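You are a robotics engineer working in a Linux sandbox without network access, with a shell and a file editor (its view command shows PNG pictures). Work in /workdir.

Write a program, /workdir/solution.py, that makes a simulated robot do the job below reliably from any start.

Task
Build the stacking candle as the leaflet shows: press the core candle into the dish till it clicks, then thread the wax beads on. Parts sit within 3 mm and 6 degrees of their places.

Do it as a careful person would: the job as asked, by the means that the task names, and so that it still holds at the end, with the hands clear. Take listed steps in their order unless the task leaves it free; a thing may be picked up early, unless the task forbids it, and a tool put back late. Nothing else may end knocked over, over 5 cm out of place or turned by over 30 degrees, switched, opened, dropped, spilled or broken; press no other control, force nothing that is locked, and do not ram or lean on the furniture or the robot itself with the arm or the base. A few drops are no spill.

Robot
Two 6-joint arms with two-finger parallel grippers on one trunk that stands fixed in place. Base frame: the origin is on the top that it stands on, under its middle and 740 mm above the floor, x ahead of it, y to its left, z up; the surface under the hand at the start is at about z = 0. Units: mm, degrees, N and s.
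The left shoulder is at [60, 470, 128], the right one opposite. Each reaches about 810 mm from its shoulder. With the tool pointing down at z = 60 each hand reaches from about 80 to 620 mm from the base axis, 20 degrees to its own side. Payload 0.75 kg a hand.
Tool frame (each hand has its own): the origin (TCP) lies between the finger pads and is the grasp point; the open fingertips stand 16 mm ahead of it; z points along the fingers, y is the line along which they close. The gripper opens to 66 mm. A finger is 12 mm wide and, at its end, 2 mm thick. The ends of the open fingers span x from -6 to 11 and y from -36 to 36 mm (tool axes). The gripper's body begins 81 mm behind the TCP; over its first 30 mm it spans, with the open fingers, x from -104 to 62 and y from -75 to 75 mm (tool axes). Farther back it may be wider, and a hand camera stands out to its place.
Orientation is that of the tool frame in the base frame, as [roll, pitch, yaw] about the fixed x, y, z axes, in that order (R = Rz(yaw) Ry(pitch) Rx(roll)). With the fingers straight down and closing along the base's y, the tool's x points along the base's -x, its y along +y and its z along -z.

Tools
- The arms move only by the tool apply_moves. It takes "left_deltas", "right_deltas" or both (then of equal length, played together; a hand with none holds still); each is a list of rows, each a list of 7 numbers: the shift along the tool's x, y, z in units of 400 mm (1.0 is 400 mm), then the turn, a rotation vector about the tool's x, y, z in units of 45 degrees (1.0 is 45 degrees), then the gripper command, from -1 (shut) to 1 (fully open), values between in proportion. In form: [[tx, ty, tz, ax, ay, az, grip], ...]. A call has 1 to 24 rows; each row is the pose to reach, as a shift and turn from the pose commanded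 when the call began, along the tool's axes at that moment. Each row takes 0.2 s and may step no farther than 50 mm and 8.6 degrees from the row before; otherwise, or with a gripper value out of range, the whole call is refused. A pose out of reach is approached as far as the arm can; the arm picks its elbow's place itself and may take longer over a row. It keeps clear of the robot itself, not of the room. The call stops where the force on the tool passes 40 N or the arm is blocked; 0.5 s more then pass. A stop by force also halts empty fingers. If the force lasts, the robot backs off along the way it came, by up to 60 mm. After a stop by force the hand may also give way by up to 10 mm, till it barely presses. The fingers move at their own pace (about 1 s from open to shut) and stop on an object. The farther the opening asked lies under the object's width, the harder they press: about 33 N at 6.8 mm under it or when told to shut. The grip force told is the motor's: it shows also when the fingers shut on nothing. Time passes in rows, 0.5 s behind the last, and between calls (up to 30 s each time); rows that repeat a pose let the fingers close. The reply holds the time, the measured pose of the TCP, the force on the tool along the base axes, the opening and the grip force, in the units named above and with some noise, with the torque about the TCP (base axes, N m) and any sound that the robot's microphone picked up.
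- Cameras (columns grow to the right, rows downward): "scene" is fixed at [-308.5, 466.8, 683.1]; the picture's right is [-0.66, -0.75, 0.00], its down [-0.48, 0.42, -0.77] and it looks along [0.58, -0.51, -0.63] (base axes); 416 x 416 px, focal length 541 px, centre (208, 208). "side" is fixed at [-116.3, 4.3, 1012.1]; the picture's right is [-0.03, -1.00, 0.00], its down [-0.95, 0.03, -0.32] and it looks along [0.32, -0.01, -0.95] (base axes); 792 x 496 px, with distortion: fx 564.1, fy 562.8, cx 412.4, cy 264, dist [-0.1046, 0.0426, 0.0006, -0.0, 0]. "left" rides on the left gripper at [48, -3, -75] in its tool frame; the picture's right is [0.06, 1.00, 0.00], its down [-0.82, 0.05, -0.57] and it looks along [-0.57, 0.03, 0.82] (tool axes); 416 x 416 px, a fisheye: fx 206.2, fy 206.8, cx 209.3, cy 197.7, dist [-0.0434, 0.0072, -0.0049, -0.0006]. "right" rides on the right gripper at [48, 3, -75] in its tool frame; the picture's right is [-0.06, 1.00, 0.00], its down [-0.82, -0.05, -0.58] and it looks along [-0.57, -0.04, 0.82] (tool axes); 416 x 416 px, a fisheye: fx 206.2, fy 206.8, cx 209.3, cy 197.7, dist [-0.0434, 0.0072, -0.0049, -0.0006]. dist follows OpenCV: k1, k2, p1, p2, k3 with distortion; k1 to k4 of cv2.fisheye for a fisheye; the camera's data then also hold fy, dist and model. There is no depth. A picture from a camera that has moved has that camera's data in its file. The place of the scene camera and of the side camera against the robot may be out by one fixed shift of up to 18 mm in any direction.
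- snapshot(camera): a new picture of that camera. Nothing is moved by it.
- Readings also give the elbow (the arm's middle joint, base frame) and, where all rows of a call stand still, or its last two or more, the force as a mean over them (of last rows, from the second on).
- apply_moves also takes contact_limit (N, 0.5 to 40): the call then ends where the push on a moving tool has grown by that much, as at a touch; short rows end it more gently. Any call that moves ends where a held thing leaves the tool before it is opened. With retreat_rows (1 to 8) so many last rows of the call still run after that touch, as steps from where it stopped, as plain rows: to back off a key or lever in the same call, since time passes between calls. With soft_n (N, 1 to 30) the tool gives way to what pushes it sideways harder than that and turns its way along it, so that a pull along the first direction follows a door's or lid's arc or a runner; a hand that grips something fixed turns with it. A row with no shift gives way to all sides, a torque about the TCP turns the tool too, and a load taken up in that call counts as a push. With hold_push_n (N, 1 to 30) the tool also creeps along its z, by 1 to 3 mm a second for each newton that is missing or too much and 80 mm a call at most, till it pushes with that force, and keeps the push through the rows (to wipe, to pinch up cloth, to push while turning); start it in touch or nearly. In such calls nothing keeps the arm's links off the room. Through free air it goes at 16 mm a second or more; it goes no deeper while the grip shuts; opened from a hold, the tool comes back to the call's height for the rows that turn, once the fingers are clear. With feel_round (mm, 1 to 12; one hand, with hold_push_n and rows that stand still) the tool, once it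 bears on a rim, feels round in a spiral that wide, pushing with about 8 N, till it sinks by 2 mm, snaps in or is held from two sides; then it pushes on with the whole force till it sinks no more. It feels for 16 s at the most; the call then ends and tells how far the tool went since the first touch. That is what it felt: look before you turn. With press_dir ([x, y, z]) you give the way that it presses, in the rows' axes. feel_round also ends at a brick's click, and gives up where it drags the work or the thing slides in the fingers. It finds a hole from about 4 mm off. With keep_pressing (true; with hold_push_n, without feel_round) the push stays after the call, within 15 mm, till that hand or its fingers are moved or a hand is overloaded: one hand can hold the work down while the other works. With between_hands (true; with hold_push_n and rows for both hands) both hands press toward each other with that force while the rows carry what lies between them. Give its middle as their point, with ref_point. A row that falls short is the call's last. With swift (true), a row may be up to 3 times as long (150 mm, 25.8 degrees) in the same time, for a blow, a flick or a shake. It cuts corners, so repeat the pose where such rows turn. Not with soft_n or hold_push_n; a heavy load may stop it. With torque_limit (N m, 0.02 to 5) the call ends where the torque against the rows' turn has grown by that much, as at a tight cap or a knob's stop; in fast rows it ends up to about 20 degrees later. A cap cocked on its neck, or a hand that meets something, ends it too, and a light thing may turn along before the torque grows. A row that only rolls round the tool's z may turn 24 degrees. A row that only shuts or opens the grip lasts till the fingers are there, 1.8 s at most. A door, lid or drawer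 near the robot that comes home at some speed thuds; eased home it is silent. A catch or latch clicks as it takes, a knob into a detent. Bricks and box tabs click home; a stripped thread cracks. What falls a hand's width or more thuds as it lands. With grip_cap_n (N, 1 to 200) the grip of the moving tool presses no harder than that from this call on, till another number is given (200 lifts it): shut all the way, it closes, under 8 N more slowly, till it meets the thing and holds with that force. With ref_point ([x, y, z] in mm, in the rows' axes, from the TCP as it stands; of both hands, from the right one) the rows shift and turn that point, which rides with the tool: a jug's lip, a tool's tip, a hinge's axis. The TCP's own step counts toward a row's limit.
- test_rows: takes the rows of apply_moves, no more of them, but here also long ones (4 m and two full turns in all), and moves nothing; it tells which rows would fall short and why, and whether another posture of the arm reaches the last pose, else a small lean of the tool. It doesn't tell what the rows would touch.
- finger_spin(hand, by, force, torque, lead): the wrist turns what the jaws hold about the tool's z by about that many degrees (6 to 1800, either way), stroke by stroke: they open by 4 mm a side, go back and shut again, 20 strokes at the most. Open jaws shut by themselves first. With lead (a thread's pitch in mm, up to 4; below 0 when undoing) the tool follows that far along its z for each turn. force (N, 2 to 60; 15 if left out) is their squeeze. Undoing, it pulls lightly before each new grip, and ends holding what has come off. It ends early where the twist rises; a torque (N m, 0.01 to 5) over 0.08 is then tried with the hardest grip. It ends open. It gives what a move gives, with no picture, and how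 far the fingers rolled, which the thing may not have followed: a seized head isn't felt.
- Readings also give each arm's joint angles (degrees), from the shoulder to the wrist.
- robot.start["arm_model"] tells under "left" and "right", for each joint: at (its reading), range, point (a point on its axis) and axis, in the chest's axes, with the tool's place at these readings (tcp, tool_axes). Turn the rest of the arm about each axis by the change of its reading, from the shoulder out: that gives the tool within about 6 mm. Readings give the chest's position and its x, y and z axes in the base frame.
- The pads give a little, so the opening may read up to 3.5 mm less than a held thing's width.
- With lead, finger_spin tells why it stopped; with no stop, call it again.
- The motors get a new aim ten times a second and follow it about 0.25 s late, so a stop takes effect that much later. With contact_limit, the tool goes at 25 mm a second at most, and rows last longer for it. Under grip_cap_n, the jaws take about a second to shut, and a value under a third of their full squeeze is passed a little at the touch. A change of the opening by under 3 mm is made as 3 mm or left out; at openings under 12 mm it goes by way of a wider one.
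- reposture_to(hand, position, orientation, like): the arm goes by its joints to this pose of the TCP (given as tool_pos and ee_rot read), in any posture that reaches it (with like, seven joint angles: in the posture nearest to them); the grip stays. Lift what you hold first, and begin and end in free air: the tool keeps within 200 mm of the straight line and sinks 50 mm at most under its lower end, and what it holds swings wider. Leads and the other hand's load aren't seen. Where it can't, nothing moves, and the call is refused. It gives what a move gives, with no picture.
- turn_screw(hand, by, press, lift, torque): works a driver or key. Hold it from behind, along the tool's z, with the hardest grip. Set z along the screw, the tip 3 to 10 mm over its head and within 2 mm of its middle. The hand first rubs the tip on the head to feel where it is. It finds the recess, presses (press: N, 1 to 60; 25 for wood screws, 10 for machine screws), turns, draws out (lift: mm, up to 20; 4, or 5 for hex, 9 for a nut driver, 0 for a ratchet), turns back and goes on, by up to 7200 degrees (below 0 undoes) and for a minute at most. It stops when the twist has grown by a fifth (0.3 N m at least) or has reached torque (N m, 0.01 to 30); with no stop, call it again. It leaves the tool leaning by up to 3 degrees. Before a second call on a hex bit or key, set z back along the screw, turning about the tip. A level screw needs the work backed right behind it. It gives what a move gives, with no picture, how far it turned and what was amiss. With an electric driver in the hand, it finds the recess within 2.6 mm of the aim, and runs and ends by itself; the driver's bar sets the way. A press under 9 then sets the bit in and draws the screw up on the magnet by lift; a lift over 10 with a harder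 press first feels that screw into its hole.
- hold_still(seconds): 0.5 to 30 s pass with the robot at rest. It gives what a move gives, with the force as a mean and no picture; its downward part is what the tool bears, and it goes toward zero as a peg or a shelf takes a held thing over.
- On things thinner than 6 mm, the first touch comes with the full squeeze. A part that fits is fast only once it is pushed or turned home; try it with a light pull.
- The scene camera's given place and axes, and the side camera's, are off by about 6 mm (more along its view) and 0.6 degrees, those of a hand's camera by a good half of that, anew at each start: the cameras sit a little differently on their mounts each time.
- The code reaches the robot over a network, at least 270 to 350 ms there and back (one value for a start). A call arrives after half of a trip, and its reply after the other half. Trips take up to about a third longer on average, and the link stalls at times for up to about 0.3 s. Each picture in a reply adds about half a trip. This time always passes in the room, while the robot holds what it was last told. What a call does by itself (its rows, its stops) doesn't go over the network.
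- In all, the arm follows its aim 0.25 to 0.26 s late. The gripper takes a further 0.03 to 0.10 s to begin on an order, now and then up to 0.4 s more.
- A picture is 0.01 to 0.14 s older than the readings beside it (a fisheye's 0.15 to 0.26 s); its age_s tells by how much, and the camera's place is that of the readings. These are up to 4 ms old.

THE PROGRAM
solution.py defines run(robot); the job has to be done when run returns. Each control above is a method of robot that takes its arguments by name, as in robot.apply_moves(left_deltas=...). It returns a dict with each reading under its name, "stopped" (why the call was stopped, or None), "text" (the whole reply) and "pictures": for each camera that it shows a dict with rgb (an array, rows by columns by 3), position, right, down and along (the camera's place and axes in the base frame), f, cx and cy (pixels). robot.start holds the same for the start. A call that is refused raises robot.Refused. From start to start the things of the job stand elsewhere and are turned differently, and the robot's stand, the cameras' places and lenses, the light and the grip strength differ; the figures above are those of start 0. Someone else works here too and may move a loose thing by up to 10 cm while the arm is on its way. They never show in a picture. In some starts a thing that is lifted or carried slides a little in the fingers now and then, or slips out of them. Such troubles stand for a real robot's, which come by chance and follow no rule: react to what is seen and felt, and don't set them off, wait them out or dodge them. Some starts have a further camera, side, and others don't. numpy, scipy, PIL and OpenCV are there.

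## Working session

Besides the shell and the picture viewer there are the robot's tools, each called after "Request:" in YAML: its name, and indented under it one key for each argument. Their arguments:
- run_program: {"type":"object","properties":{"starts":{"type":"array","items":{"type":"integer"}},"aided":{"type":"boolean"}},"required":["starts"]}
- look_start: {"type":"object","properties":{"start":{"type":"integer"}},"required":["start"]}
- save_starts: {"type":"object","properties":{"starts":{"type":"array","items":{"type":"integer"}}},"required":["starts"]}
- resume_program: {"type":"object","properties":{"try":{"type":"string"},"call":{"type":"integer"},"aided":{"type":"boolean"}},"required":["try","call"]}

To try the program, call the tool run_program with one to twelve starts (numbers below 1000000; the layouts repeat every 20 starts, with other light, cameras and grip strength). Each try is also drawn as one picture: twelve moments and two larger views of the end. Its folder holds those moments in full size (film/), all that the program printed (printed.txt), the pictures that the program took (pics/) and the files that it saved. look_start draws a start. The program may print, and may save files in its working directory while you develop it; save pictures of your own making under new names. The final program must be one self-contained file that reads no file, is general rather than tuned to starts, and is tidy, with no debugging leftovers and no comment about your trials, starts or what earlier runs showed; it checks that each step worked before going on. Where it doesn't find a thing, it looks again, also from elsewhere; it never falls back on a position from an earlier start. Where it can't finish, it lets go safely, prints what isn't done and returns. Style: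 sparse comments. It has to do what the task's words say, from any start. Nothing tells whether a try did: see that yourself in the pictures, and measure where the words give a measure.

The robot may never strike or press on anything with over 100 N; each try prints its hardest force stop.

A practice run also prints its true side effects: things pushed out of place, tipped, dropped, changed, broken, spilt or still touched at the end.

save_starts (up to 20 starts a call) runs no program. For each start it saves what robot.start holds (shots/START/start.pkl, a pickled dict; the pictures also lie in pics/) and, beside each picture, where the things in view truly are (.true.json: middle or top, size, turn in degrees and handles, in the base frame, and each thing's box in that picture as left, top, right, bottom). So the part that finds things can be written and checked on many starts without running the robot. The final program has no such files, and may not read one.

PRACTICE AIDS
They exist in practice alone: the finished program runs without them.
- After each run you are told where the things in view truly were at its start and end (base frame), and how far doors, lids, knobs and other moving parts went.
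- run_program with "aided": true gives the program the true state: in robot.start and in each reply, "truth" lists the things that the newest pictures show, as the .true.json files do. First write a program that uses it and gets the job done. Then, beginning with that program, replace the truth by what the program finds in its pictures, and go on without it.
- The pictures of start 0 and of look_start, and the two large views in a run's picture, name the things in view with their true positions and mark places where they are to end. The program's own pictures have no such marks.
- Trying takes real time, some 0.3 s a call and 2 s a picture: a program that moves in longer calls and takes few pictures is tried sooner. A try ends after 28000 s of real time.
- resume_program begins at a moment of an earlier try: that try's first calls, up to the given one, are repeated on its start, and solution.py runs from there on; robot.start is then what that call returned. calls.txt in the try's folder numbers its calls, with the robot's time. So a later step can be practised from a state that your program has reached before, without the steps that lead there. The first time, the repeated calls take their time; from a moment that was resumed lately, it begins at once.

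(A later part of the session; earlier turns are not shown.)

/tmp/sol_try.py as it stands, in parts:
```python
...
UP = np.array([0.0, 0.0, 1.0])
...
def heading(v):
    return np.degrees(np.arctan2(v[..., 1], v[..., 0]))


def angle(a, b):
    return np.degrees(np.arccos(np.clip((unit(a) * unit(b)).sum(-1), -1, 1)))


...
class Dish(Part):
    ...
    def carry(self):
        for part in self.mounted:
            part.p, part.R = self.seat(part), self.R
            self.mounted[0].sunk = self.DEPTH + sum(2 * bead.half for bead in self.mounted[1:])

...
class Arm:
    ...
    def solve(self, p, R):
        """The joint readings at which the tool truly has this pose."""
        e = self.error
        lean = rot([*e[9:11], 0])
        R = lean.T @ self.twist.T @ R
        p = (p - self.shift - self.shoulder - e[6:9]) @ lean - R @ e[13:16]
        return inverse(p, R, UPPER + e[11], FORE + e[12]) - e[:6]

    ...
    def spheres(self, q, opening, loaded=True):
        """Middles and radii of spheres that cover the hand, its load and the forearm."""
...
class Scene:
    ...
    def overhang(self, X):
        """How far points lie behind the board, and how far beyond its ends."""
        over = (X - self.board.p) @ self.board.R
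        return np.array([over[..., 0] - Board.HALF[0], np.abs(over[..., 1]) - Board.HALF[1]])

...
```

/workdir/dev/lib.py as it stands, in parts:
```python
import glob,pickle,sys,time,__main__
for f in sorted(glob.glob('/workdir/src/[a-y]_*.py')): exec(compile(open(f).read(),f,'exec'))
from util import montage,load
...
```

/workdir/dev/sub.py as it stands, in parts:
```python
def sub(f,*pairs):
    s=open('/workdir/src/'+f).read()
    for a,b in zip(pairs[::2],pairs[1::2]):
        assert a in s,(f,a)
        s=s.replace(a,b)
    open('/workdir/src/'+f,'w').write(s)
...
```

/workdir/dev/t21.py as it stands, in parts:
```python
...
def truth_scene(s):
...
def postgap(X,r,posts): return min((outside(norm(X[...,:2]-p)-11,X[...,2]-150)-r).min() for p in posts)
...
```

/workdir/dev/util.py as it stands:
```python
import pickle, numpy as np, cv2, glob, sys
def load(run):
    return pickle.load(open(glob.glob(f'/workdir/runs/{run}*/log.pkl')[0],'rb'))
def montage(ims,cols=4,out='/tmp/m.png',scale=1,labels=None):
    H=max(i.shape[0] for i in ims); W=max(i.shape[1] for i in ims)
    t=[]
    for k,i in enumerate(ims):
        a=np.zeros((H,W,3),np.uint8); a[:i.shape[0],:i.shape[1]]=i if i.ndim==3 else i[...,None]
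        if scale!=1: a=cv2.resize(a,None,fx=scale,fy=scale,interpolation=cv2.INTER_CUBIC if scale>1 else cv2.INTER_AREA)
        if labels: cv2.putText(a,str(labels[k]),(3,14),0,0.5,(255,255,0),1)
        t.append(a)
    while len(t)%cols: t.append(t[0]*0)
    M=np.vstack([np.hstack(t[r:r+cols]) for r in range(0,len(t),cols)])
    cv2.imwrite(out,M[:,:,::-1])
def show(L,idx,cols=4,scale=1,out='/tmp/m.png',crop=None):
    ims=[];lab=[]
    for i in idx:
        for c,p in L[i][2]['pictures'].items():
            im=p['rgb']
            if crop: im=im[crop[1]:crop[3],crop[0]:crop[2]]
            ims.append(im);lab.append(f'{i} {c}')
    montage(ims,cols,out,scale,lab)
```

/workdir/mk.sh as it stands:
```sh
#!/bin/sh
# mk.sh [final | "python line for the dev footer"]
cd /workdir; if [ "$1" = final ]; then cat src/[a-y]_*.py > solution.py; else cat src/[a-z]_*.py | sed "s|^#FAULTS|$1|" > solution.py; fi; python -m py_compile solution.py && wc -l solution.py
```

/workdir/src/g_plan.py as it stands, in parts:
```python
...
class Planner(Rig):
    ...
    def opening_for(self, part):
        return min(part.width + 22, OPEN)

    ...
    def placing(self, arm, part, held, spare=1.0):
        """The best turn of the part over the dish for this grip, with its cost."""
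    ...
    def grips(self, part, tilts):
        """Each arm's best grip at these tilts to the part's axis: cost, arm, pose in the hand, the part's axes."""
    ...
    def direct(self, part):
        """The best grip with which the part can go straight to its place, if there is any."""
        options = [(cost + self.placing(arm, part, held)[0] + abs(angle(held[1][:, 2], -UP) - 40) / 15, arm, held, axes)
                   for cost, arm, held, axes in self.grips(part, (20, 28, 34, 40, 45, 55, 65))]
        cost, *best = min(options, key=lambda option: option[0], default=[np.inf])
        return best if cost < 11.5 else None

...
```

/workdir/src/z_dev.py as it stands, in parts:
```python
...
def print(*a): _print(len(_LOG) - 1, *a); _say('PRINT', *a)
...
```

```bash
cd /workdir/dev; cat t35.py; (python t21.py > /tmp/a1 2>&1 &  python t35.py > /tmp/a2 2>&1; wait); cat /tmp/a1 /tmp/a2
```

```text
"""post risk"""
from t21 import *
rel=[];gaps=[]
for s in range(20):
    P,posts=truth_scene(s); S=P.scene
    rel+=[((b.p-S.board.p)@S.board.R)[:2] for b in S.beads]
    gaps.append(S.overhang(np.c_[posts,np.zeros(4)])[1].min()-11)
rel=np.array(rel); print('post surface beside',np.sort(gaps).round()); r=rel[rel[:,1]<-200]; print(r[np.argsort(r[:,1])].round().T)
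rng=np.random.default_rng(0); G=[]
for s in range(20):
    P,posts=truth_scene(s); S=P.scene; S.dish.mounted=[S.core]; S.dish.carry()
    for b in S.beads: b.p=None
    for rep in range(8):
        b=S.beads[rng.choice([0,1,2,4,6])]; y=rng.uniform(-300,-230)
        b.p=S.board.p+S.board.R@[rng.uniform(-150,160),y,0]; b.R=spin(2,rng.uniform(0,360)); be=S.board.beyond(b.p)
        if be>0 and be<b.radius:
            n=unit(S.board.beyond(b.p+np.eye(3))-S.board.beyond(b.p-np.eye(3))); b.R=rot(np.cross(UP,n)*20)@b.R; b.p[2]=-(b.corners@b.R[2]).min()
        else: S.rest(b,11*(be<0))
        try:
            arm,held=P.plan(b); R=b.R@held[1].T; p=b.p-R@held[0]; q=arm.solve(np.array([p,p-75*R[:,2],p+60*UP]),R); X,rr=arm.spheres(q,P.opening_for(b))
            G.append((postgap(X,rr,posts),y,bool(P.aside),postgap(b.p[None],np.zeros(1),posts)))
        except Trouble: G.append((np.nan,y,0,0))
        b.p=None
G=np.array(G); print(len(G),'none',np.isnan(G[:,0]).sum(),'aside',G[:,2].sum()); print(G[np.argsort(G[:,0])][:20].round().T)
 0 co:l40,0.1 pi:r55,0.3 ye:r40,0.4 gr:r40,0.4 wh:l40,0.9 pu:l45,1.1 or:l40,1.1 bl:r40,1.0 1.5
 1 co:l40,0.1 pi:r40,0.3 ye:l45,0.4 gr:r40,0.3 wh:l40,1.0 pu:r34,1.2 or:r45,1.3 bl:l40,1.0 1.6
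 2 co:l40,0.2 pi:r65,0.2 ye:l40,0.6 gr:r40,0.3 wh:l40,1.2 pu:r40,1.2 or:l40,1.3 bl:r40,0.9 1.4
 3 co:l40,0.1 pi:r55,0.3 ye:r40,0.3 gr:l40,0.3 wh:l55,0.9 pu:r40,1.2 or:l40,1.1 bl:l28,0.9 1.6
 4 co:l40,0.1 pi:r40,0.3 ye:r40,0.3 gr:r40,0.3 wh:l40,0.8 pu:r40,1.2 or:l40,1.1 bl:r40,0.9 1.7
 5 co:l40,0.1 pi:r40,0.3 ye:l55,0.3 gr:r40,0.3 wh:l40,1.0 pu:r45,1.2 P14 or:l40,1.2 bl:r40,0.9 P8 1.4
 6 co:l40,0.1 pi:r40,0.4 ye:l40,0.3 gr:r40,0.4 wh:l40,0.8 pu:r65,1.1 or:l40,1.1 bl:r40,1.0 1.4
 7 co:l40,0.1 pi:r55,0.3 ye:l40,0.3 gr:r40,0.3 wh:l40,0.8 pu:r40,1.3 or:l40,1.1 bl:l28,1.0 1.7
 8 co:l40,0.1 pi:r55,0.3 ye:l55,0.4 gr:r40,0.4 wh:l40,0.8 pu:r45,1.3 or:l40,1.1 bl:r40,1.0 1.4
 9 co:l40,0.1 pi:r40,0.3 ye:l40,0.4 gr:r40,0.3 wh:l40,0.9 pu:r40,1.2 or:l28,1.3 bl:r65,0.9 1.6
10 co:l40,0.1 pi:r40,0.4 ye:l40,0.3 gr:r40,0.4 wh:r40,1.0 pu:r34,1.5 or:l28,0.8 bl:r40,1.0 1.7
11 co:l40,0.1 pi:r40,0.4 ye:l55,0.3 gr:l40,0.3 wh:l40,0.8 pu:r40,1.2 or:l40,1.1 bl:r40,1.0 1.7
12 co:l40,0.1 pi:r40,0.3 ye:l40,0.3 gr:r40,0.3 wh:l40,0.9 pu:r40,1.2 or:l40,1.1 bl:r55,0.9 1.7
13 co:l40,0.1 pi:r40,0.3 ye:l40,0.4 gr:r40,0.3 wh:l40,1.0 pu:r34,1.2 or:l40,1.2 bl:r40,0.9 1.7
14 co:l40,0.1 pi:r34,0.6 ye:l40,0.3 gr:r40,0.3 wh:l40,1.0 pu:l45,1.2 or:l40,1.1 bl:l40,0.9 1.8
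15 co:l40,0.1 pi:r40,0.4 ye:l40,0.3 gr:r40,0.3 wh:l40,0.8 ASIDE pu:r40,2.3 or:l40,1.1 bl:r34,1.0 5.1
16 co:l40,0.2 pi:r40,0.3 ye:r40,0.3 gr:l40,0.4 wh:l40,1.1 pu:r40,1.2 or:l40,1.2 bl:r40,0.9 1.7
17 co:l40,0.2 pi:r40,0.3 ye:l40,0.5 gr:r40,0.3 wh:l40,1.1 pu:l40,1.4 or:l40,1.2 bl:r40,0.9 1.5
18 co:l40,0.2 pi:r40,0.2 ye:r40,0.3 gr:r40,0.3 wh:l40,1.0 pu:r40,1.2 P15 or:l40,1.2 bl:r40,0.9 1.6
19 co:l40,0.2 pi:r40,0.3 ye:l40,0.7 gr:r40,0.3 wh:l55,1.0 pu:l40,1.6 or:r65,1.2 bl:r40,1.0 1.5
post surface beside [ 51.  52.  52.  57.  57.  58.  67.  68.  75.  76.  78.  83.  91.  92.  94. 113. 116. 132. 134. 142.]
[[  22.  -53.  -46.  -50.   29.  147.  -36.  137.  110.  127.  158.   81.   63.   77.  163. -130.  123. -111. -101. -154. -158.  -24.   21.   38.]
 [-297. -296. -293. -292. -291. -290. -290. -288. -284. -282. -273. -266. -265. -264. -264. -263. -253. -251. -250. -246. -246. -239. -203. -202.]]
160 none 0 aside 2.0
[[  -2.    6.   17.   17.   18.   20.   20.   22.   23.   25.   25.   26.   26.   26.   27.   28.   28.   29.   30.   31.]
 [-290. -266. -300. -299. -278. -270. -287. -287. -287. -286. -272. -284. -294. -285. -279. -281. -266. -290. -291. -276.]
 [   0.    0.    0.    0.    0.    0.    0.    0.    0.    0.    0.    0.    0.    0.    0.    0.    0.    0.    0.    0.]
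 [  60.  102.   38.   38.   67.   88.   51.   49.   46.   46.   57.   48.   87.   51.   75.   52.   61.   79.   60.   67.]]
```

```bash
cd /workdir/dev; sed -i "s#glob.glob('/workdir/src/\[a-y\]_\*.py')#glob.glob(__import__('os').environ.get('SRC','/workdir/src')+'/[a-y]_*.py')#" lib.py; (SRC=/workdir/bak/src_v6 python t21.py > /tmp/a1 2>&1 &  SRC=/workdir/bak/src_v7a python t21.py > /tmp/a2 2>&1; wait); grep -E "ASIDE| P[0-9-]" /tmp/a1 /tmp/a2; cat > t46.py <<'E'
from t21 import *
P,posts=truth_scene(15); S=P.scene
for part in [S.core]+S.beads[:4]: S.dish.mounted.append(part); S.dish.carry()
b=S.beads[4]; print(b.p,b.R,S.overhang(b.p),S.board.p,posts)
for cost,arm,held,axes in P.grips(b,(0,20,28,34,40,45,55,65)):
    R=axes@held[1].T; p=b.p-R@held[0]; q=arm.solve(np.array([p,p-75*R[:,2],p+60*UP]),R); X,rr=arm.spheres(q,P.opening_for(b))
    print('  ',arm.name,f'cost {cost:.1f} place {P.placing(arm,b,held)[0]:.1f} tilt {angle(R[:,2],-UP):.0f} az {heading(R[:,2]):.0f} post {postgap(X,rr,posts):.0f}')
E
python t46.py; SRC=/workdir/bak/src_v7a python t46.py
```

```text
/tmp/a1: 5 co:l40,0.1 pi:r40,0.3 ye:l55,0.3 gr:r40,0.3 wh:l40,1.0 pu:r45,1.2 P14 or:l40,1.2 bl:r40,0.9 P8 1.6
/tmp/a1: 8 co:l40,0.1 pi:r55,0.3 ye:l55,0.4 gr:r40,0.4 wh:l40,0.8 pu:r40,1.3 P23 or:l40,1.1 bl:r40,1.0 1.5
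/tmp/a1:18 co:l40,0.2 pi:r40,0.2 ye:r40,0.3 gr:r40,0.3 wh:l40,1.0 pu:r40,1.2 P15 or:l40,1.2 bl:r40,0.9 1.7
/tmp/a2: 5 co:l40,0.1 pi:r40,0.3 ye:l55,0.3 gr:r40,0.3 wh:l40,1.0 pu:r45,1.2 P14 or:l40,1.2 bl:r40,0.9 P8 1.6
/tmp/a2: 8 co:l40,0.1 pi:r55,0.3 ye:l55,0.4 gr:r40,0.4 wh:l40,0.8 pu:r40,1.3 P23 or:l40,1.1 bl:r40,1.0 1.5
/tmp/a2:18 co:l40,0.2 pi:r40,0.2 ye:r40,0.3 gr:r40,0.3 wh:l40,1.0 pu:r40,1.2 P15 or:l40,1.2 bl:r40,0.9 1.8
[ 243. -263.   18.] [[ 0.77  0.63 -0.06]
 [-0.6   0.7  -0.39]
 [-0.2   0.33  0.92]] [-118.23   22.25] [268.  34.  11.] [[ 408. -395.]
 [ 348. -395.]
 [ 288. -395.]
 [ 228. -395.]]
   right cost 11.4 place inf tilt 23 az 81 post -1
   right cost 10.5 place 2.9 tilt 12 az 142 post 9
   right cost 12.9 place 1.4 tilt 14 az 177 post 20
   right cost 11.0 place 1.0 tilt 33 az -10 post 40
   right cost 11.6 place 1.0 tilt 38 az -15 post 49
[ 243. -263.   18.] [[ 0.77  0.63 -0.06]
 [-0.6   0.7  -0.39]
 [-0.2   0.33  0.92]] [-118.23   22.25] [268.  34.  11.] [[ 408. -395.]
 [ 348. -395.]
 [ 288. -395.]
 [ 228. -395.]]
   right cost 10.1 place inf tilt 23 az 81 post -1
   right cost 9.6 place 2.9 tilt 12 az 142 post 9
   right cost 12.3 place 1.4 tilt 14 az 177 post 20
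   right cost 10.2 place 1.0 tilt 33 az -10 post 40
   right cost 10.9 place 1.0 tilt 38 az -15 post 49
```

```bash
cd /workdir/dev; python - <<'E'
from sub import *
sub('g_plan.py','cost < 11.5','cost < 12.5')
E
(SRC=/workdir/bak/src_v6 python t35.py > /tmp/a1 2>&1 &  python t35.py > /tmp/a2 2>&1; wait); tail -n 5 /tmp/a1 /tmp/a2; (python t21.py > /tmp/a1 2>&1 &  python t44.py 3 > /tmp/a2 2>&1; wait); grep -E "ASIDE| P[0-9-]" /tmp/a1; cat /tmp/a2; cd ..; ./mk.sh ""
```

```text
==> /tmp/a1 <==
160 none 0 aside 2.0
[[  -2.    6.   17.   17.   18.   20.   20.   22.   22.   23.   25.   25.   26.   26.   26.   27.   28.   28.   29.   30.]
 [-290. -266. -300. -299. -278. -270. -287. -295. -287. -287. -286. -272. -284. -294. -285. -279. -281. -266. -290. -291.]
 [   0.    0.    0.    0.    0.    0.    0.    0.    0.    0.    0.    0.    0.    0.    0.    0.    0.    0.    0.    0.]
 [  60.  102.   38.   38.   67.   88.   51.   93.   49.   46.   46.   57.   48.   87.   51.   75.   52.   61.   79.   60.]]

==> /tmp/a2 <==
160 none 0 aside 2.0
[[  -2.    6.   17.   17.   18.   20.   20.   22.   23.   25.   25.   26.   26.   26.   27.   28.   28.   29.   30.   31.]
 [-290. -266. -300. -299. -278. -270. -287. -287. -287. -286. -272. -284. -294. -285. -279. -281. -266. -290. -291. -276.]
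 [   0.    0.    0.    0.    0.    0.    0.    0.    0.    0.    0.    0.    0.    0.    0.    0.    0.    0.    0.    0.]
 [  60.  102.   38.   38.   67.   88.   51.   49.   46.   46.   57.   48.   87.   51.   75.   52.   61.   79.   60.   67.]]
 5 co:l40,0.1 pi:r40,0.3 ye:l55,0.3 gr:r40,0.3 wh:l40,1.0 pu:r45,1.2 P14 or:l40,1.2 bl:r40,0.9 P8 1.7
18 co:l40,0.2 pi:r40,0.2 ye:r40,0.3 gr:r40,0.3 wh:l40,1.0 pu:r40,1.2 P15 or:l40,1.2 bl:r40,0.9 1.8
139 aside 0
layout bead x y aside route post leaf leaf2 nbboard base tilt
[[   2    0  572 -302    0    1   46  -14  170   35  245   40]
 [   8    6  462 -182    0    1   85   10  207   81  245   45]
 [   9    6  478 -346    0    1    3   85  134   -5  208   45]
 [  11    1  511  325    0    1  495    0  639  511  245   45]
 [  14    4  115 -333    0    1  -32  228  230   24   10   40]
 [  16    0  492 -323    0    1   21   12  155    9  236   40]
 [  16    4  139 -351    0    1  -32  214  252   32    2   34]
 [  18    4  519 -346    0    1   -9   35  121   23  205   45]]
1772 solution.py
```

Request:
run_program:
  starts: [6005,315,308,318]
  aided: true

```text
start 6005: the program ran to its end; ended at 654 s after 297 calls; force stops 0; side effects: none; picture: runs/029_start6005/film.png
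truly, at the start (base frame, mm): candle dish middle [276.0, -50.0, 26.0], turned -93.0 degrees; pink fluted bead middle [352.0, -230.0, 23.0], turned -7.0 degrees; yellow hexagon bead middle [344.0, 244.0, 16.0], turned 93.0 degrees; green ball bead middle [107.0, -197.0, 18.0], turned -36.0 degrees; white disc bead middle [259.0, 309.0, 8.0], turned 100.0 degrees; purple square bead middle [343.0, -320.0, 24.0], turned -22.0 degrees; orange disc bead middle [299.0, 110.0, 19.0], turned 46.0 degrees; blue cone bead middle [425.0, -322.0, 14.0], turned -85.0 degrees; core candle middle [352.0, 77.0, 113.0], turned -93.0 degrees; stacking candle work board middle [276.0, -50.0, 17.0], turned -93.0 degrees; stacking candle leaflet middle [575.0, -23.0, 133.0], turned -89.0 degrees; grooved post middle [288.0, -395.0, 81.0], turned -90.0 degrees; grooved post middle [348.0, -395.0, 81.0], turned -90.0 degrees; grooved post middle [228.0, -395.0, 81.0], turned -90.0 degrees; grooved post middle [408.0, -395.0, 81.0], turned -90.0 degrees
truly, at the end (base frame, mm): candle dish middle [276.0, -50.0, 26.0], turned -93.0 degrees; pink fluted bead middle [276.0, -49.0, 53.0], turned 153.0 degrees; yellow hexagon bead middle [275.0, -50.0, 75.0], turned -32.0 degrees; green ball bead middle [276.0, -50.0, 102.0], turned 159.0 degrees; white disc bead middle [276.0, -50.0, 128.0], turned -69.0 degrees; purple square bead middle [276.0, -49.0, 149.0], turned -2.0 degrees; orange disc bead middle [276.0, -50.0, 170.0], turned -17.0 degrees; blue cone bead middle [277.0, -49.0, 192.0], turned -44.0 degrees; core candle middle [276.0, -50.0, 126.0], turned -136.0 degrees; grooved post middle [348.0, -395.0, 81.0], turned -90.0 degrees; grooved post middle [288.0, -395.0, 81.0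], turned -90.0 degrees; grooved post middle [408.0, -395.0, 81.0], turned -90.0 degrees; grooved post middle [228.0, -395.0, 81.0], turned -90.0 degrees; beeswax candle middle [233.0, -480.0, 43.0], turned -90.0 degrees; lantern roof middle [368.0, -520.0, 40.0], turned -90.0 degrees; candle cup middle [233.0, -570.0, 24.0], turned -90.0 degrees
297 The stacking candle is built.
297 calls 298 cpu 32

start 315: the program ran to its end; ended at 739 s after 345 calls; force stops 0; side effects: none; picture: runs/029_start315/film.png
truly, at the start (base frame, mm): candle dish middle [268.0, 34.0, 26.0], turned -99.0 degrees; pink fluted bead middle [331.0, -167.0, 23.0], turned -35.0 degrees; yellow hexagon bead middle [198.0, 215.0, 21.0], turned -9.0 degrees; green ball bead middle [85.0, -107.0, 21.0], turned -47.0 degrees; white disc bead middle [394.0, 212.0, 19.0], turned 169.0 degrees; purple square bead middle [243.0, -263.0, 18.0], turned -40.0 degrees; orange disc bead middle [133.0, 36.0, 19.0], turned 171.0 degrees; blue cone bead middle [398.0, -29.0, 25.0], turned 172.0 degrees; core candle middle [357.0, 151.0, 113.0], turned -99.0 degrees; grooved post middle [408.0, -395.0, 81.0], turned -90.0 degrees; grooved post middle [348.0, -395.0, 81.0], turned -90.0 degrees; grooved post middle [288.0, -395.0, 81.0], turned -90.0 degrees; lantern roof middle [368.0, -520.0, 40.0], turned -90.0 degrees; grooved post middle [228.0, -395.0, 81.0], turned -90.0 degrees; beeswax candle middle [233.0, -480.0, 43.0], turned -90.0 degrees; candle cup middle [233.0, -570.0, 24.0], turned -90.0 degrees
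truly, at the end (base frame, mm): candle dish middle [268.0, 33.0, 26.0], turned -99.0 degrees; pink fluted bead middle [268.0, 33.0, 53.0], turned 36.0 degrees; yellow hexagon bead middle [268.0, 33.0, 75.0], turned 84.0 degrees; green ball bead middle [269.0, 33.0, 102.0], turned -146.0 degrees; white disc bead middle [268.0, 33.0, 128.0], turned 25.0 degrees; purple square bead middle [267.0, 34.0, 149.0], turned 171.0 degrees; orange disc bead middle [268.0, 33.0, 170.0], turned -92.0 degrees; blue cone bead middle [268.0, 33.0, 192.0], turned -134.0 degrees; core candle middle [268.0, 33.0, 126.0], turned -148.0 degrees; grooved post middle [288.0, -395.0, 81.0], turned -90.0 degrees; grooved post middle [348.0, -395.0, 81.0], turned -90.0 degrees; grooved post middle [228.0, -395.0, 81.0], turned -90.0 degrees; grooved post middle [408.0, -395.0, 81.0], turned -90.0 degrees; beeswax candle middle [233.0, -480.0, 43.0], turned -90.0 degrees; lantern roof middle [368.0, -520.0, 40.0], turned -90.0 degrees; candle cup middle [233.0, -570.0, 24.0], turned -90.0 degrees
345 The stacking candle is built.
345 calls 346 cpu 44

start 308: the program ran to its end; ended at 663 s after 311 calls; force stops 0; side effects: none; picture: runs/029_start308/film.png
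truly, at the start (base frame, mm): candle dish middle [296.0, 41.0, 26.0], turned -93.0 degrees; pink fluted bead middle [310.0, -252.0, 19.0], turned -173.0 degrees; yellow hexagon bead middle [238.0, 343.0, 16.0], turned 93.0 degrees; green ball bead middle [268.0, -109.0, 29.0], turned -159.0 degrees; white disc bead middle [413.0, 63.0, 19.0], turned 165.0 degrees; purple square bead middle [231.0, -248.0, 19.0], turned -152.0 degrees; orange disc bead middle [341.0, 261.0, 19.0], turned 148.0 degrees; blue cone bead middle [418.0, -125.0, 25.0], turned -45.0 degrees; core candle middle [372.0, 168.0, 113.0], turned -93.0 degrees; grooved post middle [408.0, -345.0, 81.0], turned -90.0 degrees; grooved post middle [348.0, -345.0, 81.0], turned -90.0 degrees; lantern roof middle [368.0, -470.0, 40.0], turned -90.0 degrees; grooved post middle [288.0, -345.0, 81.0], turned -90.0 degrees; beeswax candle middle [233.0, -430.0, 43.0], turned -90.0 degrees; grooved post middle [228.0, -345.0, 81.0], turned -90.0 degrees; candle cup middle [233.0, -520.0, 24.0], turned -90.0 degrees
truly, at the end (base frame, mm): candle dish middle [296.0, 40.0, 26.0], turned -92.0 degrees; pink fluted bead middle [296.0, 40.0, 53.0], turned -49.0 degrees; yellow hexagon bead middle [295.0, 39.0, 75.0], turned -78.0 degrees; green ball bead middle [296.0, 40.0, 102.0], turned -64.0 degrees; white disc bead middle [296.0, 39.0, 128.0], turned 138.0 degrees; purple square bead middle [296.0, 39.0, 149.0], turned -2.0 degrees; orange disc bead middle [295.0, 39.0, 170.0], turned 94.0 degrees; blue cone bead middle [297.0, 40.0, 192.0], turned 26.0 degrees; core candle middle [296.0, 40.0, 126.0], turned -143.0 degrees; grooved post middle [348.0, -345.0, 81.0], turned -90.0 degrees; grooved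 post middle [288.0, -345.0, 81.0], turned -90.0 degrees; grooved post middle [408.0, -345.0, 81.0], turned -90.0 degrees; grooved post middle [228.0, -345.0, 81.0], turned -90.0 degrees; beeswax candle middle [233.0, -430.0, 43.0], turned -90.0 degrees; lantern roof middle [368.0, -470.0, 40.0], turned -90.0 degrees; candle cup middle [233.0, -520.0, 24.0], turned -90.0 degrees
311 The stacking candle is built.
311 calls 312 cpu 32

start 318: the program ran to its end; ended at 619 s after 298 calls; force stops 0; side effects: none; picture: runs/029_start318/film.png
truly, at the start (base frame, mm): candle dish middle [298.0, -52.0, 26.0], turned -86.0 degrees; pink fluted bead middle [159.0, -212.0, 20.0], turned -125.0 degrees; yellow hexagon bead middle [379.0, -175.0, 21.0], turned -48.0 degrees; green ball bead middle [379.0, -311.0, 29.0], turned 30.0 degrees; white disc bead middle [303.0, 206.0, 19.0], turned -178.0 degrees; purple square bead middle [455.0, -330.0, 19.0], turned -179.0 degrees; orange disc bead middle [420.0, 39.0, 19.0], turned -92.0 degrees; blue cone bead middle [428.0, -66.0, 25.0], turned -97.0 degrees; core candle middle [359.0, 83.0, 113.0], turned -86.0 degrees; stacking candle work board middle [298.0, -52.0, 17.0], turned -86.0 degrees; grooved post middle [288.0, -395.0, 81.0], turned -90.0 degrees; grooved post middle [348.0, -395.0, 81.0], turned -90.0 degrees; grooved post middle [228.0, -395.0, 81.0], turned -90.0 degrees; grooved post middle [408.0, -395.0, 81.0], turned -90.0 degrees; stacking candle leaflet middle [582.0, -20.0, 133.0], turned -90.0 degrees; beeswax candle middle [233.0, -480.0, 43.0], turned -90.0 degrees
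truly, at the end (base frame, mm): candle dish middle [298.0, -52.0, 26.0], turned -86.0 degrees; pink fluted bead middle [298.0, -53.0, 53.0], turned 139.0 degrees; yellow hexagon bead middle [298.0, -53.0, 75.0], turned 35.0 degrees; green ball bead middle [297.0, -53.0, 102.0], turned 111.0 degrees; white disc bead middle [298.0, -52.0, 128.0], turned 58.0 degrees; purple square bead middle [298.0, -51.0, 149.0], turned 4.0 degrees; orange disc bead middle [298.0, -52.0, 170.0], turned -141.0 degrees; blue cone bead middle [298.0, -52.0, 192.0], turned -115.0 degrees; core candle middle [298.0, -52.0, 126.0], turned -165.0 degrees; grooved post middle [288.0, -395.0, 81.0], turned -90.0 degrees; grooved post middle [348.0, -395.0, 81.0], turned -90.0 degrees; grooved post middle [228.0, -395.0, 81.0], turned -90.0 degrees; grooved post middle [408.0, -395.0, 81.0], turned -90.0 degrees; beeswax candle middle [233.0, -480.0, 43.0], turned -90.0 degrees; lantern roof middle [368.0, -520.0, 40.0], turned -90.0 degrees; candle cup middle [233.0, -570.0, 24.0], turned -90.0 degrees
298 The stacking candle is built.
298 calls 299 cpu 31
```

```bash
cd /workdir; grep -hE "MOVED|HEARD|STOP|PRINT|DETOUR|OUT OF" runs/029_*/trace.txt; n=$(grep -n "plan blue" runs/029_start6005/trace.txt | head -1 | cut -d: -f1); tail -n +$n runs/029_start6005/trace.txt | cut -c1-170 | head -50
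```

```text
  57 HEARD snap
 105 HEARD thud
 311 PRINT The stacking candle is built.
  74 HEARD snap
 219 DETOUR purple [ 248.  -141.8   30.9] [ 0.3 -0.   0.9]
 223 DETOUR purple [ 248.  -141.8   30.9] [ 0.3 -0.   0.9]
 240 MOVED purple [241.0, -144.0, 33.0] [238.0, -145.0, 24.0] 0
 345 PRINT The stacking candle is built.
  61 HEARD snap
 298 PRINT The stacking candle is built.
  63 HEARD snap
 106 MOVED yellow [344.0, 244.0, 16.0] [371.0, 307.0, 10.0] 0
 297 PRINT The stacking candle is built.
 265 plan blue c right [1.1 0.  6.6] tilt 40
 265 route l 1 [-12.9 -19.4  92.8  -1.3  95.8  13. ]
 267 route r 2 [ 48.9   4.4 125.5 -49.7  52.7 114.6]
 270 look r ok [ 371.6 -299.9   78.3] az -30 t 40 shift [ 0.1 -0.2  0. ]
 270   update blue c True err [-2.  -1.5  0. ] tilt 0/0 true [ 425. -322.   14.]
 270 plan blue c right [1.1 0.  6.6] tilt 40
 271   reach [ 399.7 -317.3   36.6] off [-1.9 -1.2 -0.8] 0.3 F [-2.8 -2.   1.5]
 272 look r ok [ 398.1 -318.    35.9] az -30 t 40 shift [0.2 0.2 0.1]
 272   examine blue c 0.83 err [-1.7 -1.1  0.1] tilt 0/0 true [ 425. -322.   14.]
 274   reach [ 412.2 -324.    19.9] off [2.3 1.1 0.4] 0.4 F [0.6 1.3 1.7]
 275 look r NOLOC [ 414.5 -323.    20.2] az -29 t 40 shift [0.2 0.2 0.1]
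 275   examine blue c 0.87 err [-2.2 -0.4  0.2] tilt 0/0 true [ 425. -322.   14.]
 277   reach [ 411.7 -323.3   19.9] off [-0.4 -0.1 -0.2] 0.3 F [ 1.1 -0.7  1.2]
 278 look r NOLOC [ 411.3 -323.5   19.7] az -30 t 40 shift [0.2 0.2 0.1]
 278   examine blue c 0.78 err [-2.3 -0.5  0.2] tilt 0/0 true [ 425. -322.   14.]
 279   grip 0 36.40
 280   reach [ 411.1 -323.5   47.4] off [ 0.4  1.  -0.9] 0.3 F [ 0.  -0.2 -4.8]
 281   reach [ 411.1 -323.5   79.4] off [-0.9  0.8 -1.9] 0.5 F [-0.4 -0.9 -4.6]
 282 look r NOLOC [ 410.2 -322.8   77.6] az -30 t 40 shift [0.2 0.2 0.1]
 282   held blue c 0.86 [0.1 0.2 7.4] lean 1.8 err [-1.6 -1.3 -0.2] tilt 2/0 true [ 424. -321.   72.]
 282 route r 3 [ 78.7   7.8  81.8 -37.7  74.1  74.8]
 286 look r ok [263.3 -52.9 268.1] az 11 t 42 shift [ 0.2 -0.1  0.1]
 286   held blue c 0.92 [0.1 0.2 7. ] lean 0.1 err [-1.1  0.2 -0.2] tilt 0/1 true [276. -50. 263.]
 286   dish True 0.65 38.09 [268.6 -51.3  41.1] err [-0.3  0.8  0.1] tilt 0/0 true [276. -50.  26.] miss [ -0.8  -0.6 207.7]
 287   reach [264.1 -52.4 261.5] off [-0.3 -0.7 -0.5] 0.3 F [-0.9 -0.4  1.2]
 288 look r ok [263.6 -53.  260.7] az 11 t 41 shift [-0.  -0.1 -0.1]
 288   held blue c 0.92 [0.1 0.2 7.1] lean 0.3 err [-0.8  0.1 -0.7] tilt 0/1 true [276. -50. 256.]
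 288   dish True 0.62 37.71 [268.  -51.4  41.1] err [-0.9  0.7  0.1] tilt 0/0 true [276. -50.  26.] miss [  0.   -0.6 200.2]
 289   reach [263.5 -52.5 246.4] off [1.4 0.1 0.8] 0.4 F [-0.1  1.2  3.1]
 290   reach [263.5 -52.5 231.4] off [0.4 0.5 0.7] 0.2 F [0.1 0.7 3.2]
 291   reach [263.5 -52.5 216.4] off [0.5 0.7 0.3] 0.2 F [0.3 0.7 2.9]
 292   reach [263.5 -52.5 201.4] off [-0.   0.6  0.2] 0.2 F [-0.8  1.1  2.3]
 293   grip 60.00 59.50
 294   reach [214.7 -61.8 256.5] off [ 0.7  0.6 -0. ] 0.3 F [ 0.5 -0.4 -4.6]
 295 look r ok [215.6 -61.5 256.2] az 12 t 41 shift [ 0.1 -0.2 -0.2]
 295   dish True 0.43 29.05 [267. -51.  41.] err [-1.9  1.1 -0. ] tilt 0/0 true [276. -50.  26.]
 295   seat blue c True 0.66 45.08 [277. -49. 192.]
 295 route r 2 [ 12.8 -18.1  91.5   3.8  95.3  -9.2]
 297 PRINT The stacking candle is built.
```

View /workdir/runs/029_start6005/film.png

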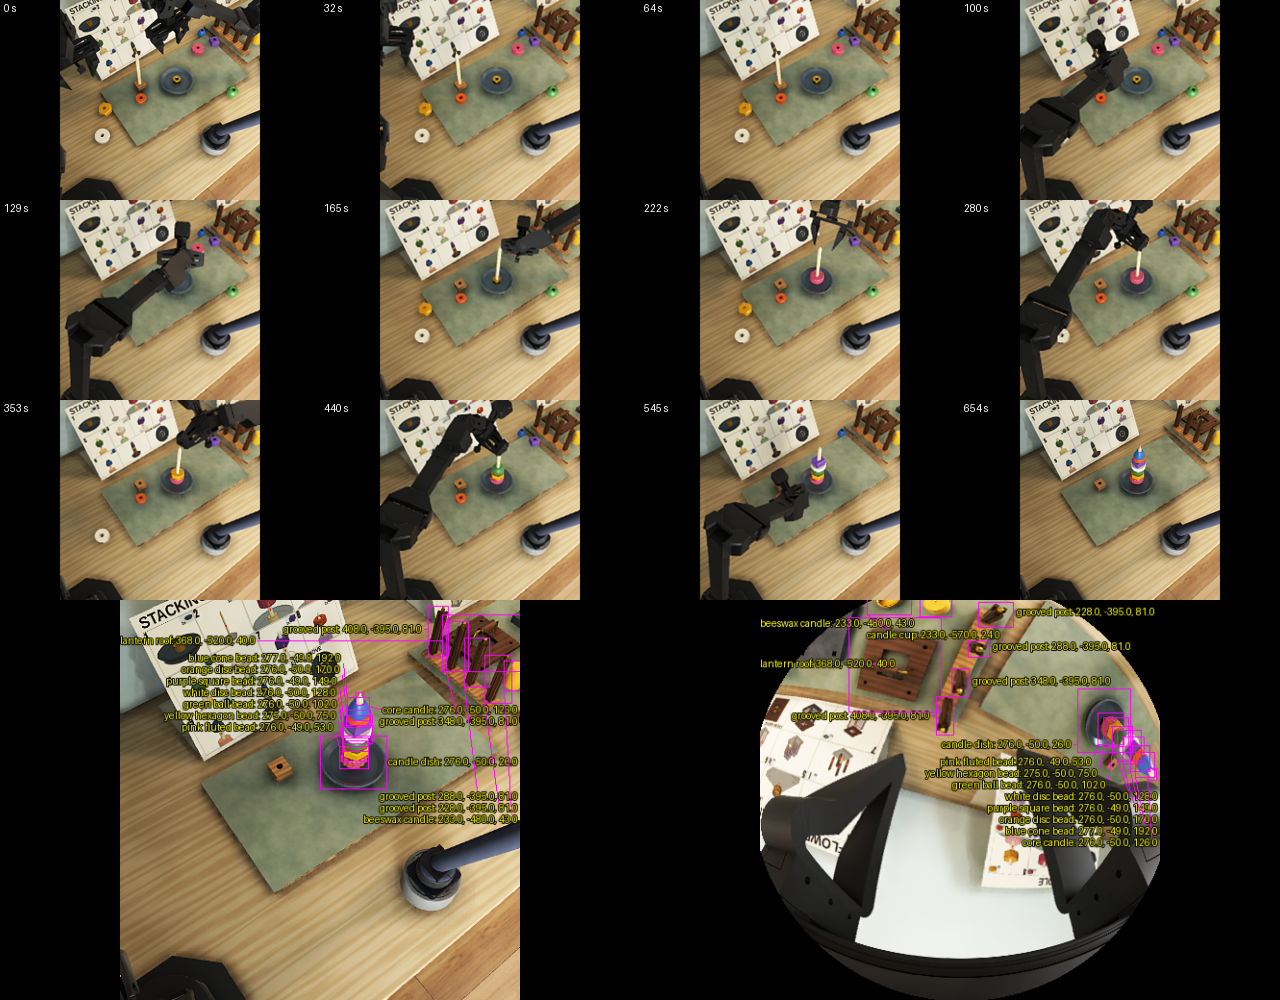

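```bash
cd /workdir; sed -n '/plan pink/,/plan green/p' runs/029_start308/trace.txt | cut -c1-170 | awk 'NR>18'; cat dev/chk.py; cd dev; python chk.py 029
```

```text
  77 look r ok [ 315.4 -247.8   86.1] az -100 t 37 shift [-0.1  0.  -0. ]
  77   held pink f 0.91 [ 2.6 -0.3  9.5] lean 16.8 err [-2.2 -0.7 -0.1] tilt 17/16 true [ 311. -251.   77.]
  77 route r 2 [ 77.1  15.5  76.4 -42.9  57.6  63.5]
  81 look r ok [295.2  39.4 267.4] az 27 t 53 shift [-0.1 -0.5 -0.3]
  81   held pink f 0.86 [ 2.5 -0.1 10.2] lean 1.0 err [ 2.1 -0.9  0.3] tilt 1/1 true [295.  43. 259.]
  81   dish True 0.80 50.20 [302.2  41.6  41.1] err [2.1 0.3 0.1] tilt 0/0 true [296.  41.  26.] miss [ -1.2   0.6 206.3]
  83   reach [296.1  38.5 262. ] off [ 0.4 -0.7 -1.6] 0.4 F [ 1.9  0.7 -4.2]
  84 look r ok [296.3  38.4 260.6] az 28 t 54 shift [-0.1  0.1 -0. ]
  84   held pink f 0.89 [ 2.6 -0.1 10.2] lean 0.4 err [ 1.3 -0.8  0.5] tilt 0/0 true [297.  42. 252.]
  84   dish True 0.76 54.02 [303.4  42.7  41.1] err [3.3 1.5 0.1] tilt 0/0 true [296.  41.  26.] miss [ -1.1  -1.3 199.4]
  87   reach [297.3  39.7 262.1] off [ 0.9 -0.4 -2.2] 0.4 F [-0.9  1.6  1.3]
  88 look r ok [298.1  38.9 259.6] az 27 t 54 shift [-0.1 -0.2 -0.2]
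  88   held pink f 0.89 [ 2.7 -0.1 10.2] lean 0.3 err [ 1.1 -0.4  0.5] tilt 0/1 true [299.  42. 251.]
  88   dish True 0.77 52.50 [301.2  41.5  40.9] err [ 1.1  0.2 -0.1] tilt 0/0 true [296.  41.  26.] miss [  2.9   0.4 198.5]
  91   reach [295.1  38.4 262.1] off [-1.3  0.1 -0.7] 0.3 F [ 3.9 10.   2.3]
  92 look r ok [293.6  38.5 261.4] az 28 t 54 shift [-0.1 -0.  -0.1]
  92   held pink f 0.88 [ 2.6 -0.1 10.2] lean 0.3 err [ 1.6 -0.5  0.4] tilt 0/1 true [294.  42. 253.]
  92   dish True 0.76 53.31 [301.7  41.6  41. ] err [1.7 0.3 0. ] tilt 0/0 true [296.  41.  26.] miss [ -2.1   0.2 200.4]
  95   reach [295.7  38.4 262.1] off [ 1.3  0.  -1.4] 0.6 F [1.9 9.6 0.1]
  96 look r ok [297.   38.4 260.6] az 28 t 54 shift [-0.  -0.1 -0.1]
  96   held pink f 0.90 [ 2.6  0.1 10.2] lean 0.6 err [ 0.9 -0.6  0.6] tilt 1/1 true [298.  42. 252.]
  96   dish True 0.74 51.91 [302.1  42.1  41. ] err [2.1 0.8 0. ] tilt 0/0 true [296.  41.  26.] miss [  0.9  -0.5 199.5]
  97   reach [296.2  38.7 246.3] off [-0.8 -0.5  1.1] 0.4 F [0.7 0.6 2.3]
  98   reach [296.2  38.7 230.6] off [-1.4 -0.4  0.7] 0.1 F [0.3 0.7 2.9]
  99   reach [296.2  38.7 214.8] off [-1.5 -0.4  0.8] 0.5 F [-1.5  1.   3.2]
 100   reach [296.2  38.7 199.1] off [-0.6  0.5  2.4] 0.3 F [-2.3 -0.7  3.9]
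 101   reach [296.2  38.7 183.3] off [-1.6  0.   1.8] 0.4 F [-3.1  0.2  3.9]
 102   reach [296.2  38.7 167.6] off [-1.8 -0.1  1.5] 0.6 F [-1.2 -1.5  3.7]
 103   reach [296.2  38.7 151.8] off [-1.6 -0.4  1.6] 0.5 F [-2.1 -1.   3.3]
 104   reach [296.2  38.7 136.1] off [-1.8  0.2  2.1] 0.4 F [-5.3 -2.6  5.5]
 105 HEARD thud
 105   grip 66.00 65.60
 106   reach [242.1   9.9 179.8] off [-0.4 -0.5  2.4] 0.4 F [ 1.8  9.1 -0.3]
 107 look r ok [241.8   9.3 182.3] az 28 t 55 shift [-0.1 -0.  -0. ]
 107   dish True 0.57 110.69 [299.   40.9  41.2] err [-1.1 -0.3  0.2] tilt 0/0 true [296.  41.  26.]
 107   seat pink f True 0.66 51.60 [296.  41.  53.]
 107 plan yellow left [3.5 0.  9.5] tilt 55
 107 route r 2 [ 10.6 -20.5  93.5   7.2  96.6 -15.7]
 109 route l 2 [ -56.8   11.2  113.9   17.6   91.6 -154.7]
 112 look l ok [248.5 292.1  83.2] az 95 t 39 shift [ 0.4 -0.4 -0. ]
 112   seek orange True [1.0] [345.8 262.2  19. ] err [2.  0.7 0. ] tilt 0/0 true [341. 261.  19.]
 112   update yellow True err [ 1.9 -0.8  0.6] tilt 15/14 true [238. 343.  16.]
 112 plan yellow left [3.5 0.  9.5] tilt 55
 113   reach [244.  324.4  42.8] off [ 1.6 -0.8  0.2] 0.5 F [-0.3 -2.   3.2]
 114 look l ok [245.4 323.9  42.8] az 95 t 40 shift [ 0.   0.  -0.1]
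 114   examine yellow 0.88 err [ 1.8  0.6 -0.3] tilt 14/14 true [238. 343.  16.]
 116   reach [242.5 339.9  25.2] off [ 0.2 -0.1 -0.7] 0.2 F [ 0.4 -1.2  3.3]
 117 look l NOLOC [242.7 339.8  24.5] az 94 t 41 shift [ 0.   0.  -0.1]
 117   examine yellow 0.88 err [ 1.6  0.3 -1.3] tilt 17/14 true [238. 343.  16.]
 118   grip 0 44.80
 119   reach [242.2 340.7  51.5] off [ 2.4 -1.5  1. ] 0.7 F [-0.5  1.4 -5.6]
 120   reach [242.2 340.7  83.5] off [ 1.1 -1.6 -1.1] 0.2 F [ 0.6  0.6 -4.6]
 121 look l ok [243.2 339.   82.7] az 94 t 41 shift [-0.1 -0.   0. ]
 121   held yellow 0.98 [3.4 0.3 8.6] lean 16.1 err [ 1.3  0.2 -1.1] tilt 16/14 true [239. 342.  75.]
 121 route l 2 [-45.9   0.9  98.8 -54.1  51.   72.1]
 126 look l ok [297.8  47.  264.8] az -94 t 57 shift [-0.2  0.1 -0.2]
 126   held yellow 0.81 [ 2.9 -0.   9.4] lean 0.3 err [-0.7 -0.4  0.2] tilt 0/2 true [294.  41. 257.]
 126   dish True 0.89 54.96 [299.1  38.2  40.9] err [-0.9 -3.1 -0.1] tilt 0/0 true [296.  41.  26.] miss [ -1.8   2.6 206.2]
 129   reach [299.5  44.4 259.6] off [ 1.8 -0.  -2. ] 0.3 F [-5.3  4.6 -2.6]
 130 look l ok [301.1  44.6 257.8] az -93 t 56 shift [-0.1  0.1  0. ]
 130   held yellow 0.80 [ 3.  -0.1  9.3] lean 0.4 err [-1.4 -0.7  0.1] tilt 0/1 true [298.  39. 250.]
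 130   dish True 0.81 57.81 [298.6  36.7  41. ] err [-1.5 -4.5 -0. ] tilt 0/0 true [296.  41.  26.] miss [  2.1   1.9 199.2]
 133   reach [299.1  42.8 259.5] off [ 0.2 -0.3 -0.2] 0.3 F [ 1.6 -2.7 -2.1]
 134 look l ok [299.   42.8 259.3] az -94 t 57 shift [-0.1  0.1  0. ]
 134   held yellow 0.83 [ 3.  -0.2  9. ] lean 0.2 err [-1.7 -0.3 -0.2] tilt 0/2 true [296.  37. 252.]
 134   dish True 0.85 56.96 [298.6  37.3  41. ] err [-1.5 -3.9 -0. ] tilt 0/0 true [296.  41.  26.] miss [ -0.1  -0.3 200.9]
 135   reach [299.2  43.2 243.9] off [-0.2  0.1 -0.8] 0.3 F [ 0.5 -0.4  2.1]
 136   reach [299.2  43.2 228.4] off [ 0.8 -0.2  3.8] 0.3 F [0.4 2.7 7.5]
 137   reach [299.2  43.2 212.9] off [ 0.8  0.4 -0.3] 0.3 F [-0.2  2.2  4.8]
 138   reach [299.2  43.2 197.4] off [0.9 0.6 0.3] 0.3 F [-0.7  3.5  4. ]
 139   reach [299.2  43.2 181.9] off [0.9 1.  0.8] 0.4 F [-0.6  4.   4.9]
 140   reach [299.2  43.2 166.4] off [0.8 1.8 0.1] 0.4 F [-0.1  4.6  5. ]
 141   reach [299.2  43.2 150.9] off [1.  0.7 0.6] 0.3 F [-0.3  4.7  4.2]
 142   reach [299.2  43.2 135.4] off [0.8 0.5 0.7] 0.4 F [0.  5.4 6. ]
 143   grip 66.00 65.90
 144   reach [303.8 106.1 177.3] off [-0.4 -0.3 -0.8] 0.5 F [ 4.8 -4.3 -2. ]
 145 look l ok [303.3 106.2 176.5] az -94 t 56 shift [-0.2  0.2  0. ]
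 145   dish True 0.38 59.78 [293.7  34.3  41. ] err [-6.3 -5.9  0. ] tilt 0/0 true [296.  40.  26.]
 145   seat yellow True 0.58 42.81 [295.  40.  75.]
 145 plan green  right [3.5 0.  9.5] tilt 40
"""end check of aided runs: chk.py prefix"""
from lib import *
Z=dict(core=125.5,pink=53,yellow=75,green=102.5,white=128,purple=149,orange=170,blue=192); N=dict(pink=16,yellow=6,purple=4)
for d in sorted(glob.glob(f'/workdir/runs/{sys.argv[1]}*')):
    L=pickle.load(open(d+'/log.pkl','rb')); T={}
    for n,k,r in L:
        for t in r.get('truth',[]): T[key(t['name'])]=t
    D=T['dish']; off=max(norm(np.array(T[k]['centre'])-[*D['centre'][:2],Z[k]]) for k in Z)
    print(d.split('/')[-1],'off %.1f'%off,'tilt',[T[k]['tilt'] for k in Z],'yaw',[round((T[k]['yaw']-D['yaw']+180/n)%(360/n)-180/n,1) for k,n in N.items()])
029_start308 off 1.4 tilt [0, 0, 0, 0, 0, 0, 0, 0] yaw [-2.0, 14.0, 0.0]
029_start315 off 1.4 tilt [0, 0, 0, 0, 0, 0, 0, 0] yaw [0.0, 3.0, 0.0]
029_start318 off 1.5 tilt [0, 0, 0, 0, 0, 0, 0, 0] yaw [0.0, 1.0, 0.0]
029_start6005 off 1.4 tilt [0, 0, 0, 0, 0, 0, 0, 0] yaw [-1.5, 1.0, 1.0]
```

```bash
cd /workdir/dev; ls ../runs | sed 's/_.*//' | uniq -c | tr '\n' ' '; for p in 020 021 022 023 024 025 026 027; do python chk.py $p 2>/dev/null | sed 's/tilt \[0, 0, 0, 0, 0, 0, 0, 0\]//'; done
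```

```text
      1 002       1 004       1 005       1 006       8 007       1 008       1 009       1 010       1 011       1 012       1 013       1 014       1 015       4 016       4 017      10 018       4 019       3 020       3 021       3 022       8 023       2 024       2 025       8 026      12 027      10 028       4 029 020_start117 off 355.9 tilt [0, 0, 0, 0, 0, 0, 0, 24] yaw [-9.5, 13.0, -32.0]
020_start118 off 344.7 tilt [0, 21, 0, 0, 0, 29, 0, 0] yaw [6.0, -22.0, -2.0]
020_start119 off 349.3 tilt [0, 0, 0, 15, 16, 0, 22, 36] yaw [4.5, 14.0, -8.0]
021_start120 off 329.8 tilt [0, 20, 0, 0, 16, 0, 0, 0] yaw [9.0, -26.0, -3.0]
021_start123 off 320.8 tilt [0, 16, 21, 0, 17, 0, 0, 0] yaw [-10.5, 24.0, -2.0]
021_start125 off 378.0 tilt [0, 0, 14, 0, 0, 0, 0, 0] yaw [-4.0, 6.0, 0.0]
022_start120 off 329.8 tilt [0, 0, 0, 180, 0, 0, 0, 0] yaw [0.0, -26.0, -3.0]
022_start126 off 318.4 tilt [0, 0, 0, 180, 0, 36, 0, 0] yaw [6.5, 10.0, 19.0]
022_start129 off 368.2 tilt [0, 0, 21, 0, 0, 25, 0, 21] yaw [7.5, 8.0, 28.0]
023_start201 off 1.5  yaw [-6.0, 0.0, 0.0]
023_start203 off 1.4  yaw [-5.5, 0.0, 1.0]
023_start205 off 1.4  yaw [3.0, 1.0, 0.0]
023_start207 off 1.1 tilt [0, 0, 0, 180, 0, 0, 0, 0] yaw [-3.5, 0.0, 0.0]
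023_start210 off 1.1  yaw [7.5, 0.0, 0.0]
023_start217 off 1.5  yaw [11.0, 1.0, 0.0]
023_start218 off 1.4  yaw [8.0, -3.0, 0.0]
023_start219 off 1.5  yaw [7.0, -2.0, 0.0]
024_start222 off 363.1 tilt [0, 0, 0, 0, 15, 0, 0, 0] yaw [-2.0, 7.0, 19.0]
024_start227 off 295.8 tilt [0, 0, 0, 180, 0, 0, 0, 0] yaw [2.0, -16.0, -25.0]
025_start224 off 270.6  yaw [-1.5, 12.0, 3.0]
025_start231 off 322.9 tilt [0, 0, 25, 0, 0, 32, 0, 0] yaw [5.0, 18.0, 21.0]
026_start240 off 1.4  yaw [8.0, 0.0, 1.0]
026_start243 off 1.4  yaw [0.0, 2.0, 1.0]
026_start245 off 1.4  yaw [-2.5, 0.0, 0.0]
026_start246 off 1.4  yaw [-1.0, 1.0, 0.0]
026_start248 off 1.4  yaw [0.5, -2.0, 0.0]
026_start249 off 1.4  yaw [-0.5, -4.0, 0.0]
026_start251 off 1.4  yaw [0.5, -1.0, 0.0]
026_start254 off 1.5  yaw [0.5, 0.0, 0.0]
027_start260 off 1.4  yaw [2.0, -1.0, 1.0]
027_start261 off 1.4  yaw [-1.0, 2.0, -1.0]
027_start262 off 1.4  yaw [1.5, -2.0, 0.0]
027_start264 off 1.5  yaw [-3.0, 1.0, 1.0]
027_start267 off 1.4 tilt [0, 0, 0, 180, 0, 0, 0, 0] yaw [-1.0, 2.0, 0.0]
027_start270 off 1.4  yaw [1.0, 1.0, 1.0]
027_start272 off 1.4  yaw [-0.5, 1.0, 0.0]
027_start273 off 1.4  yaw [1.5, -1.0, 0.0]
027_start275 off 1.4  yaw [-1.0, 3.0, 0.0]
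027_start276 off 1.4  yaw [0.0, -1.0, 0.0]
027_start277 off 1.4  yaw [1.0, 1.0, 1.0]
027_start279 off 1.5  yaw [0.0, 0.0, -1.0]
```

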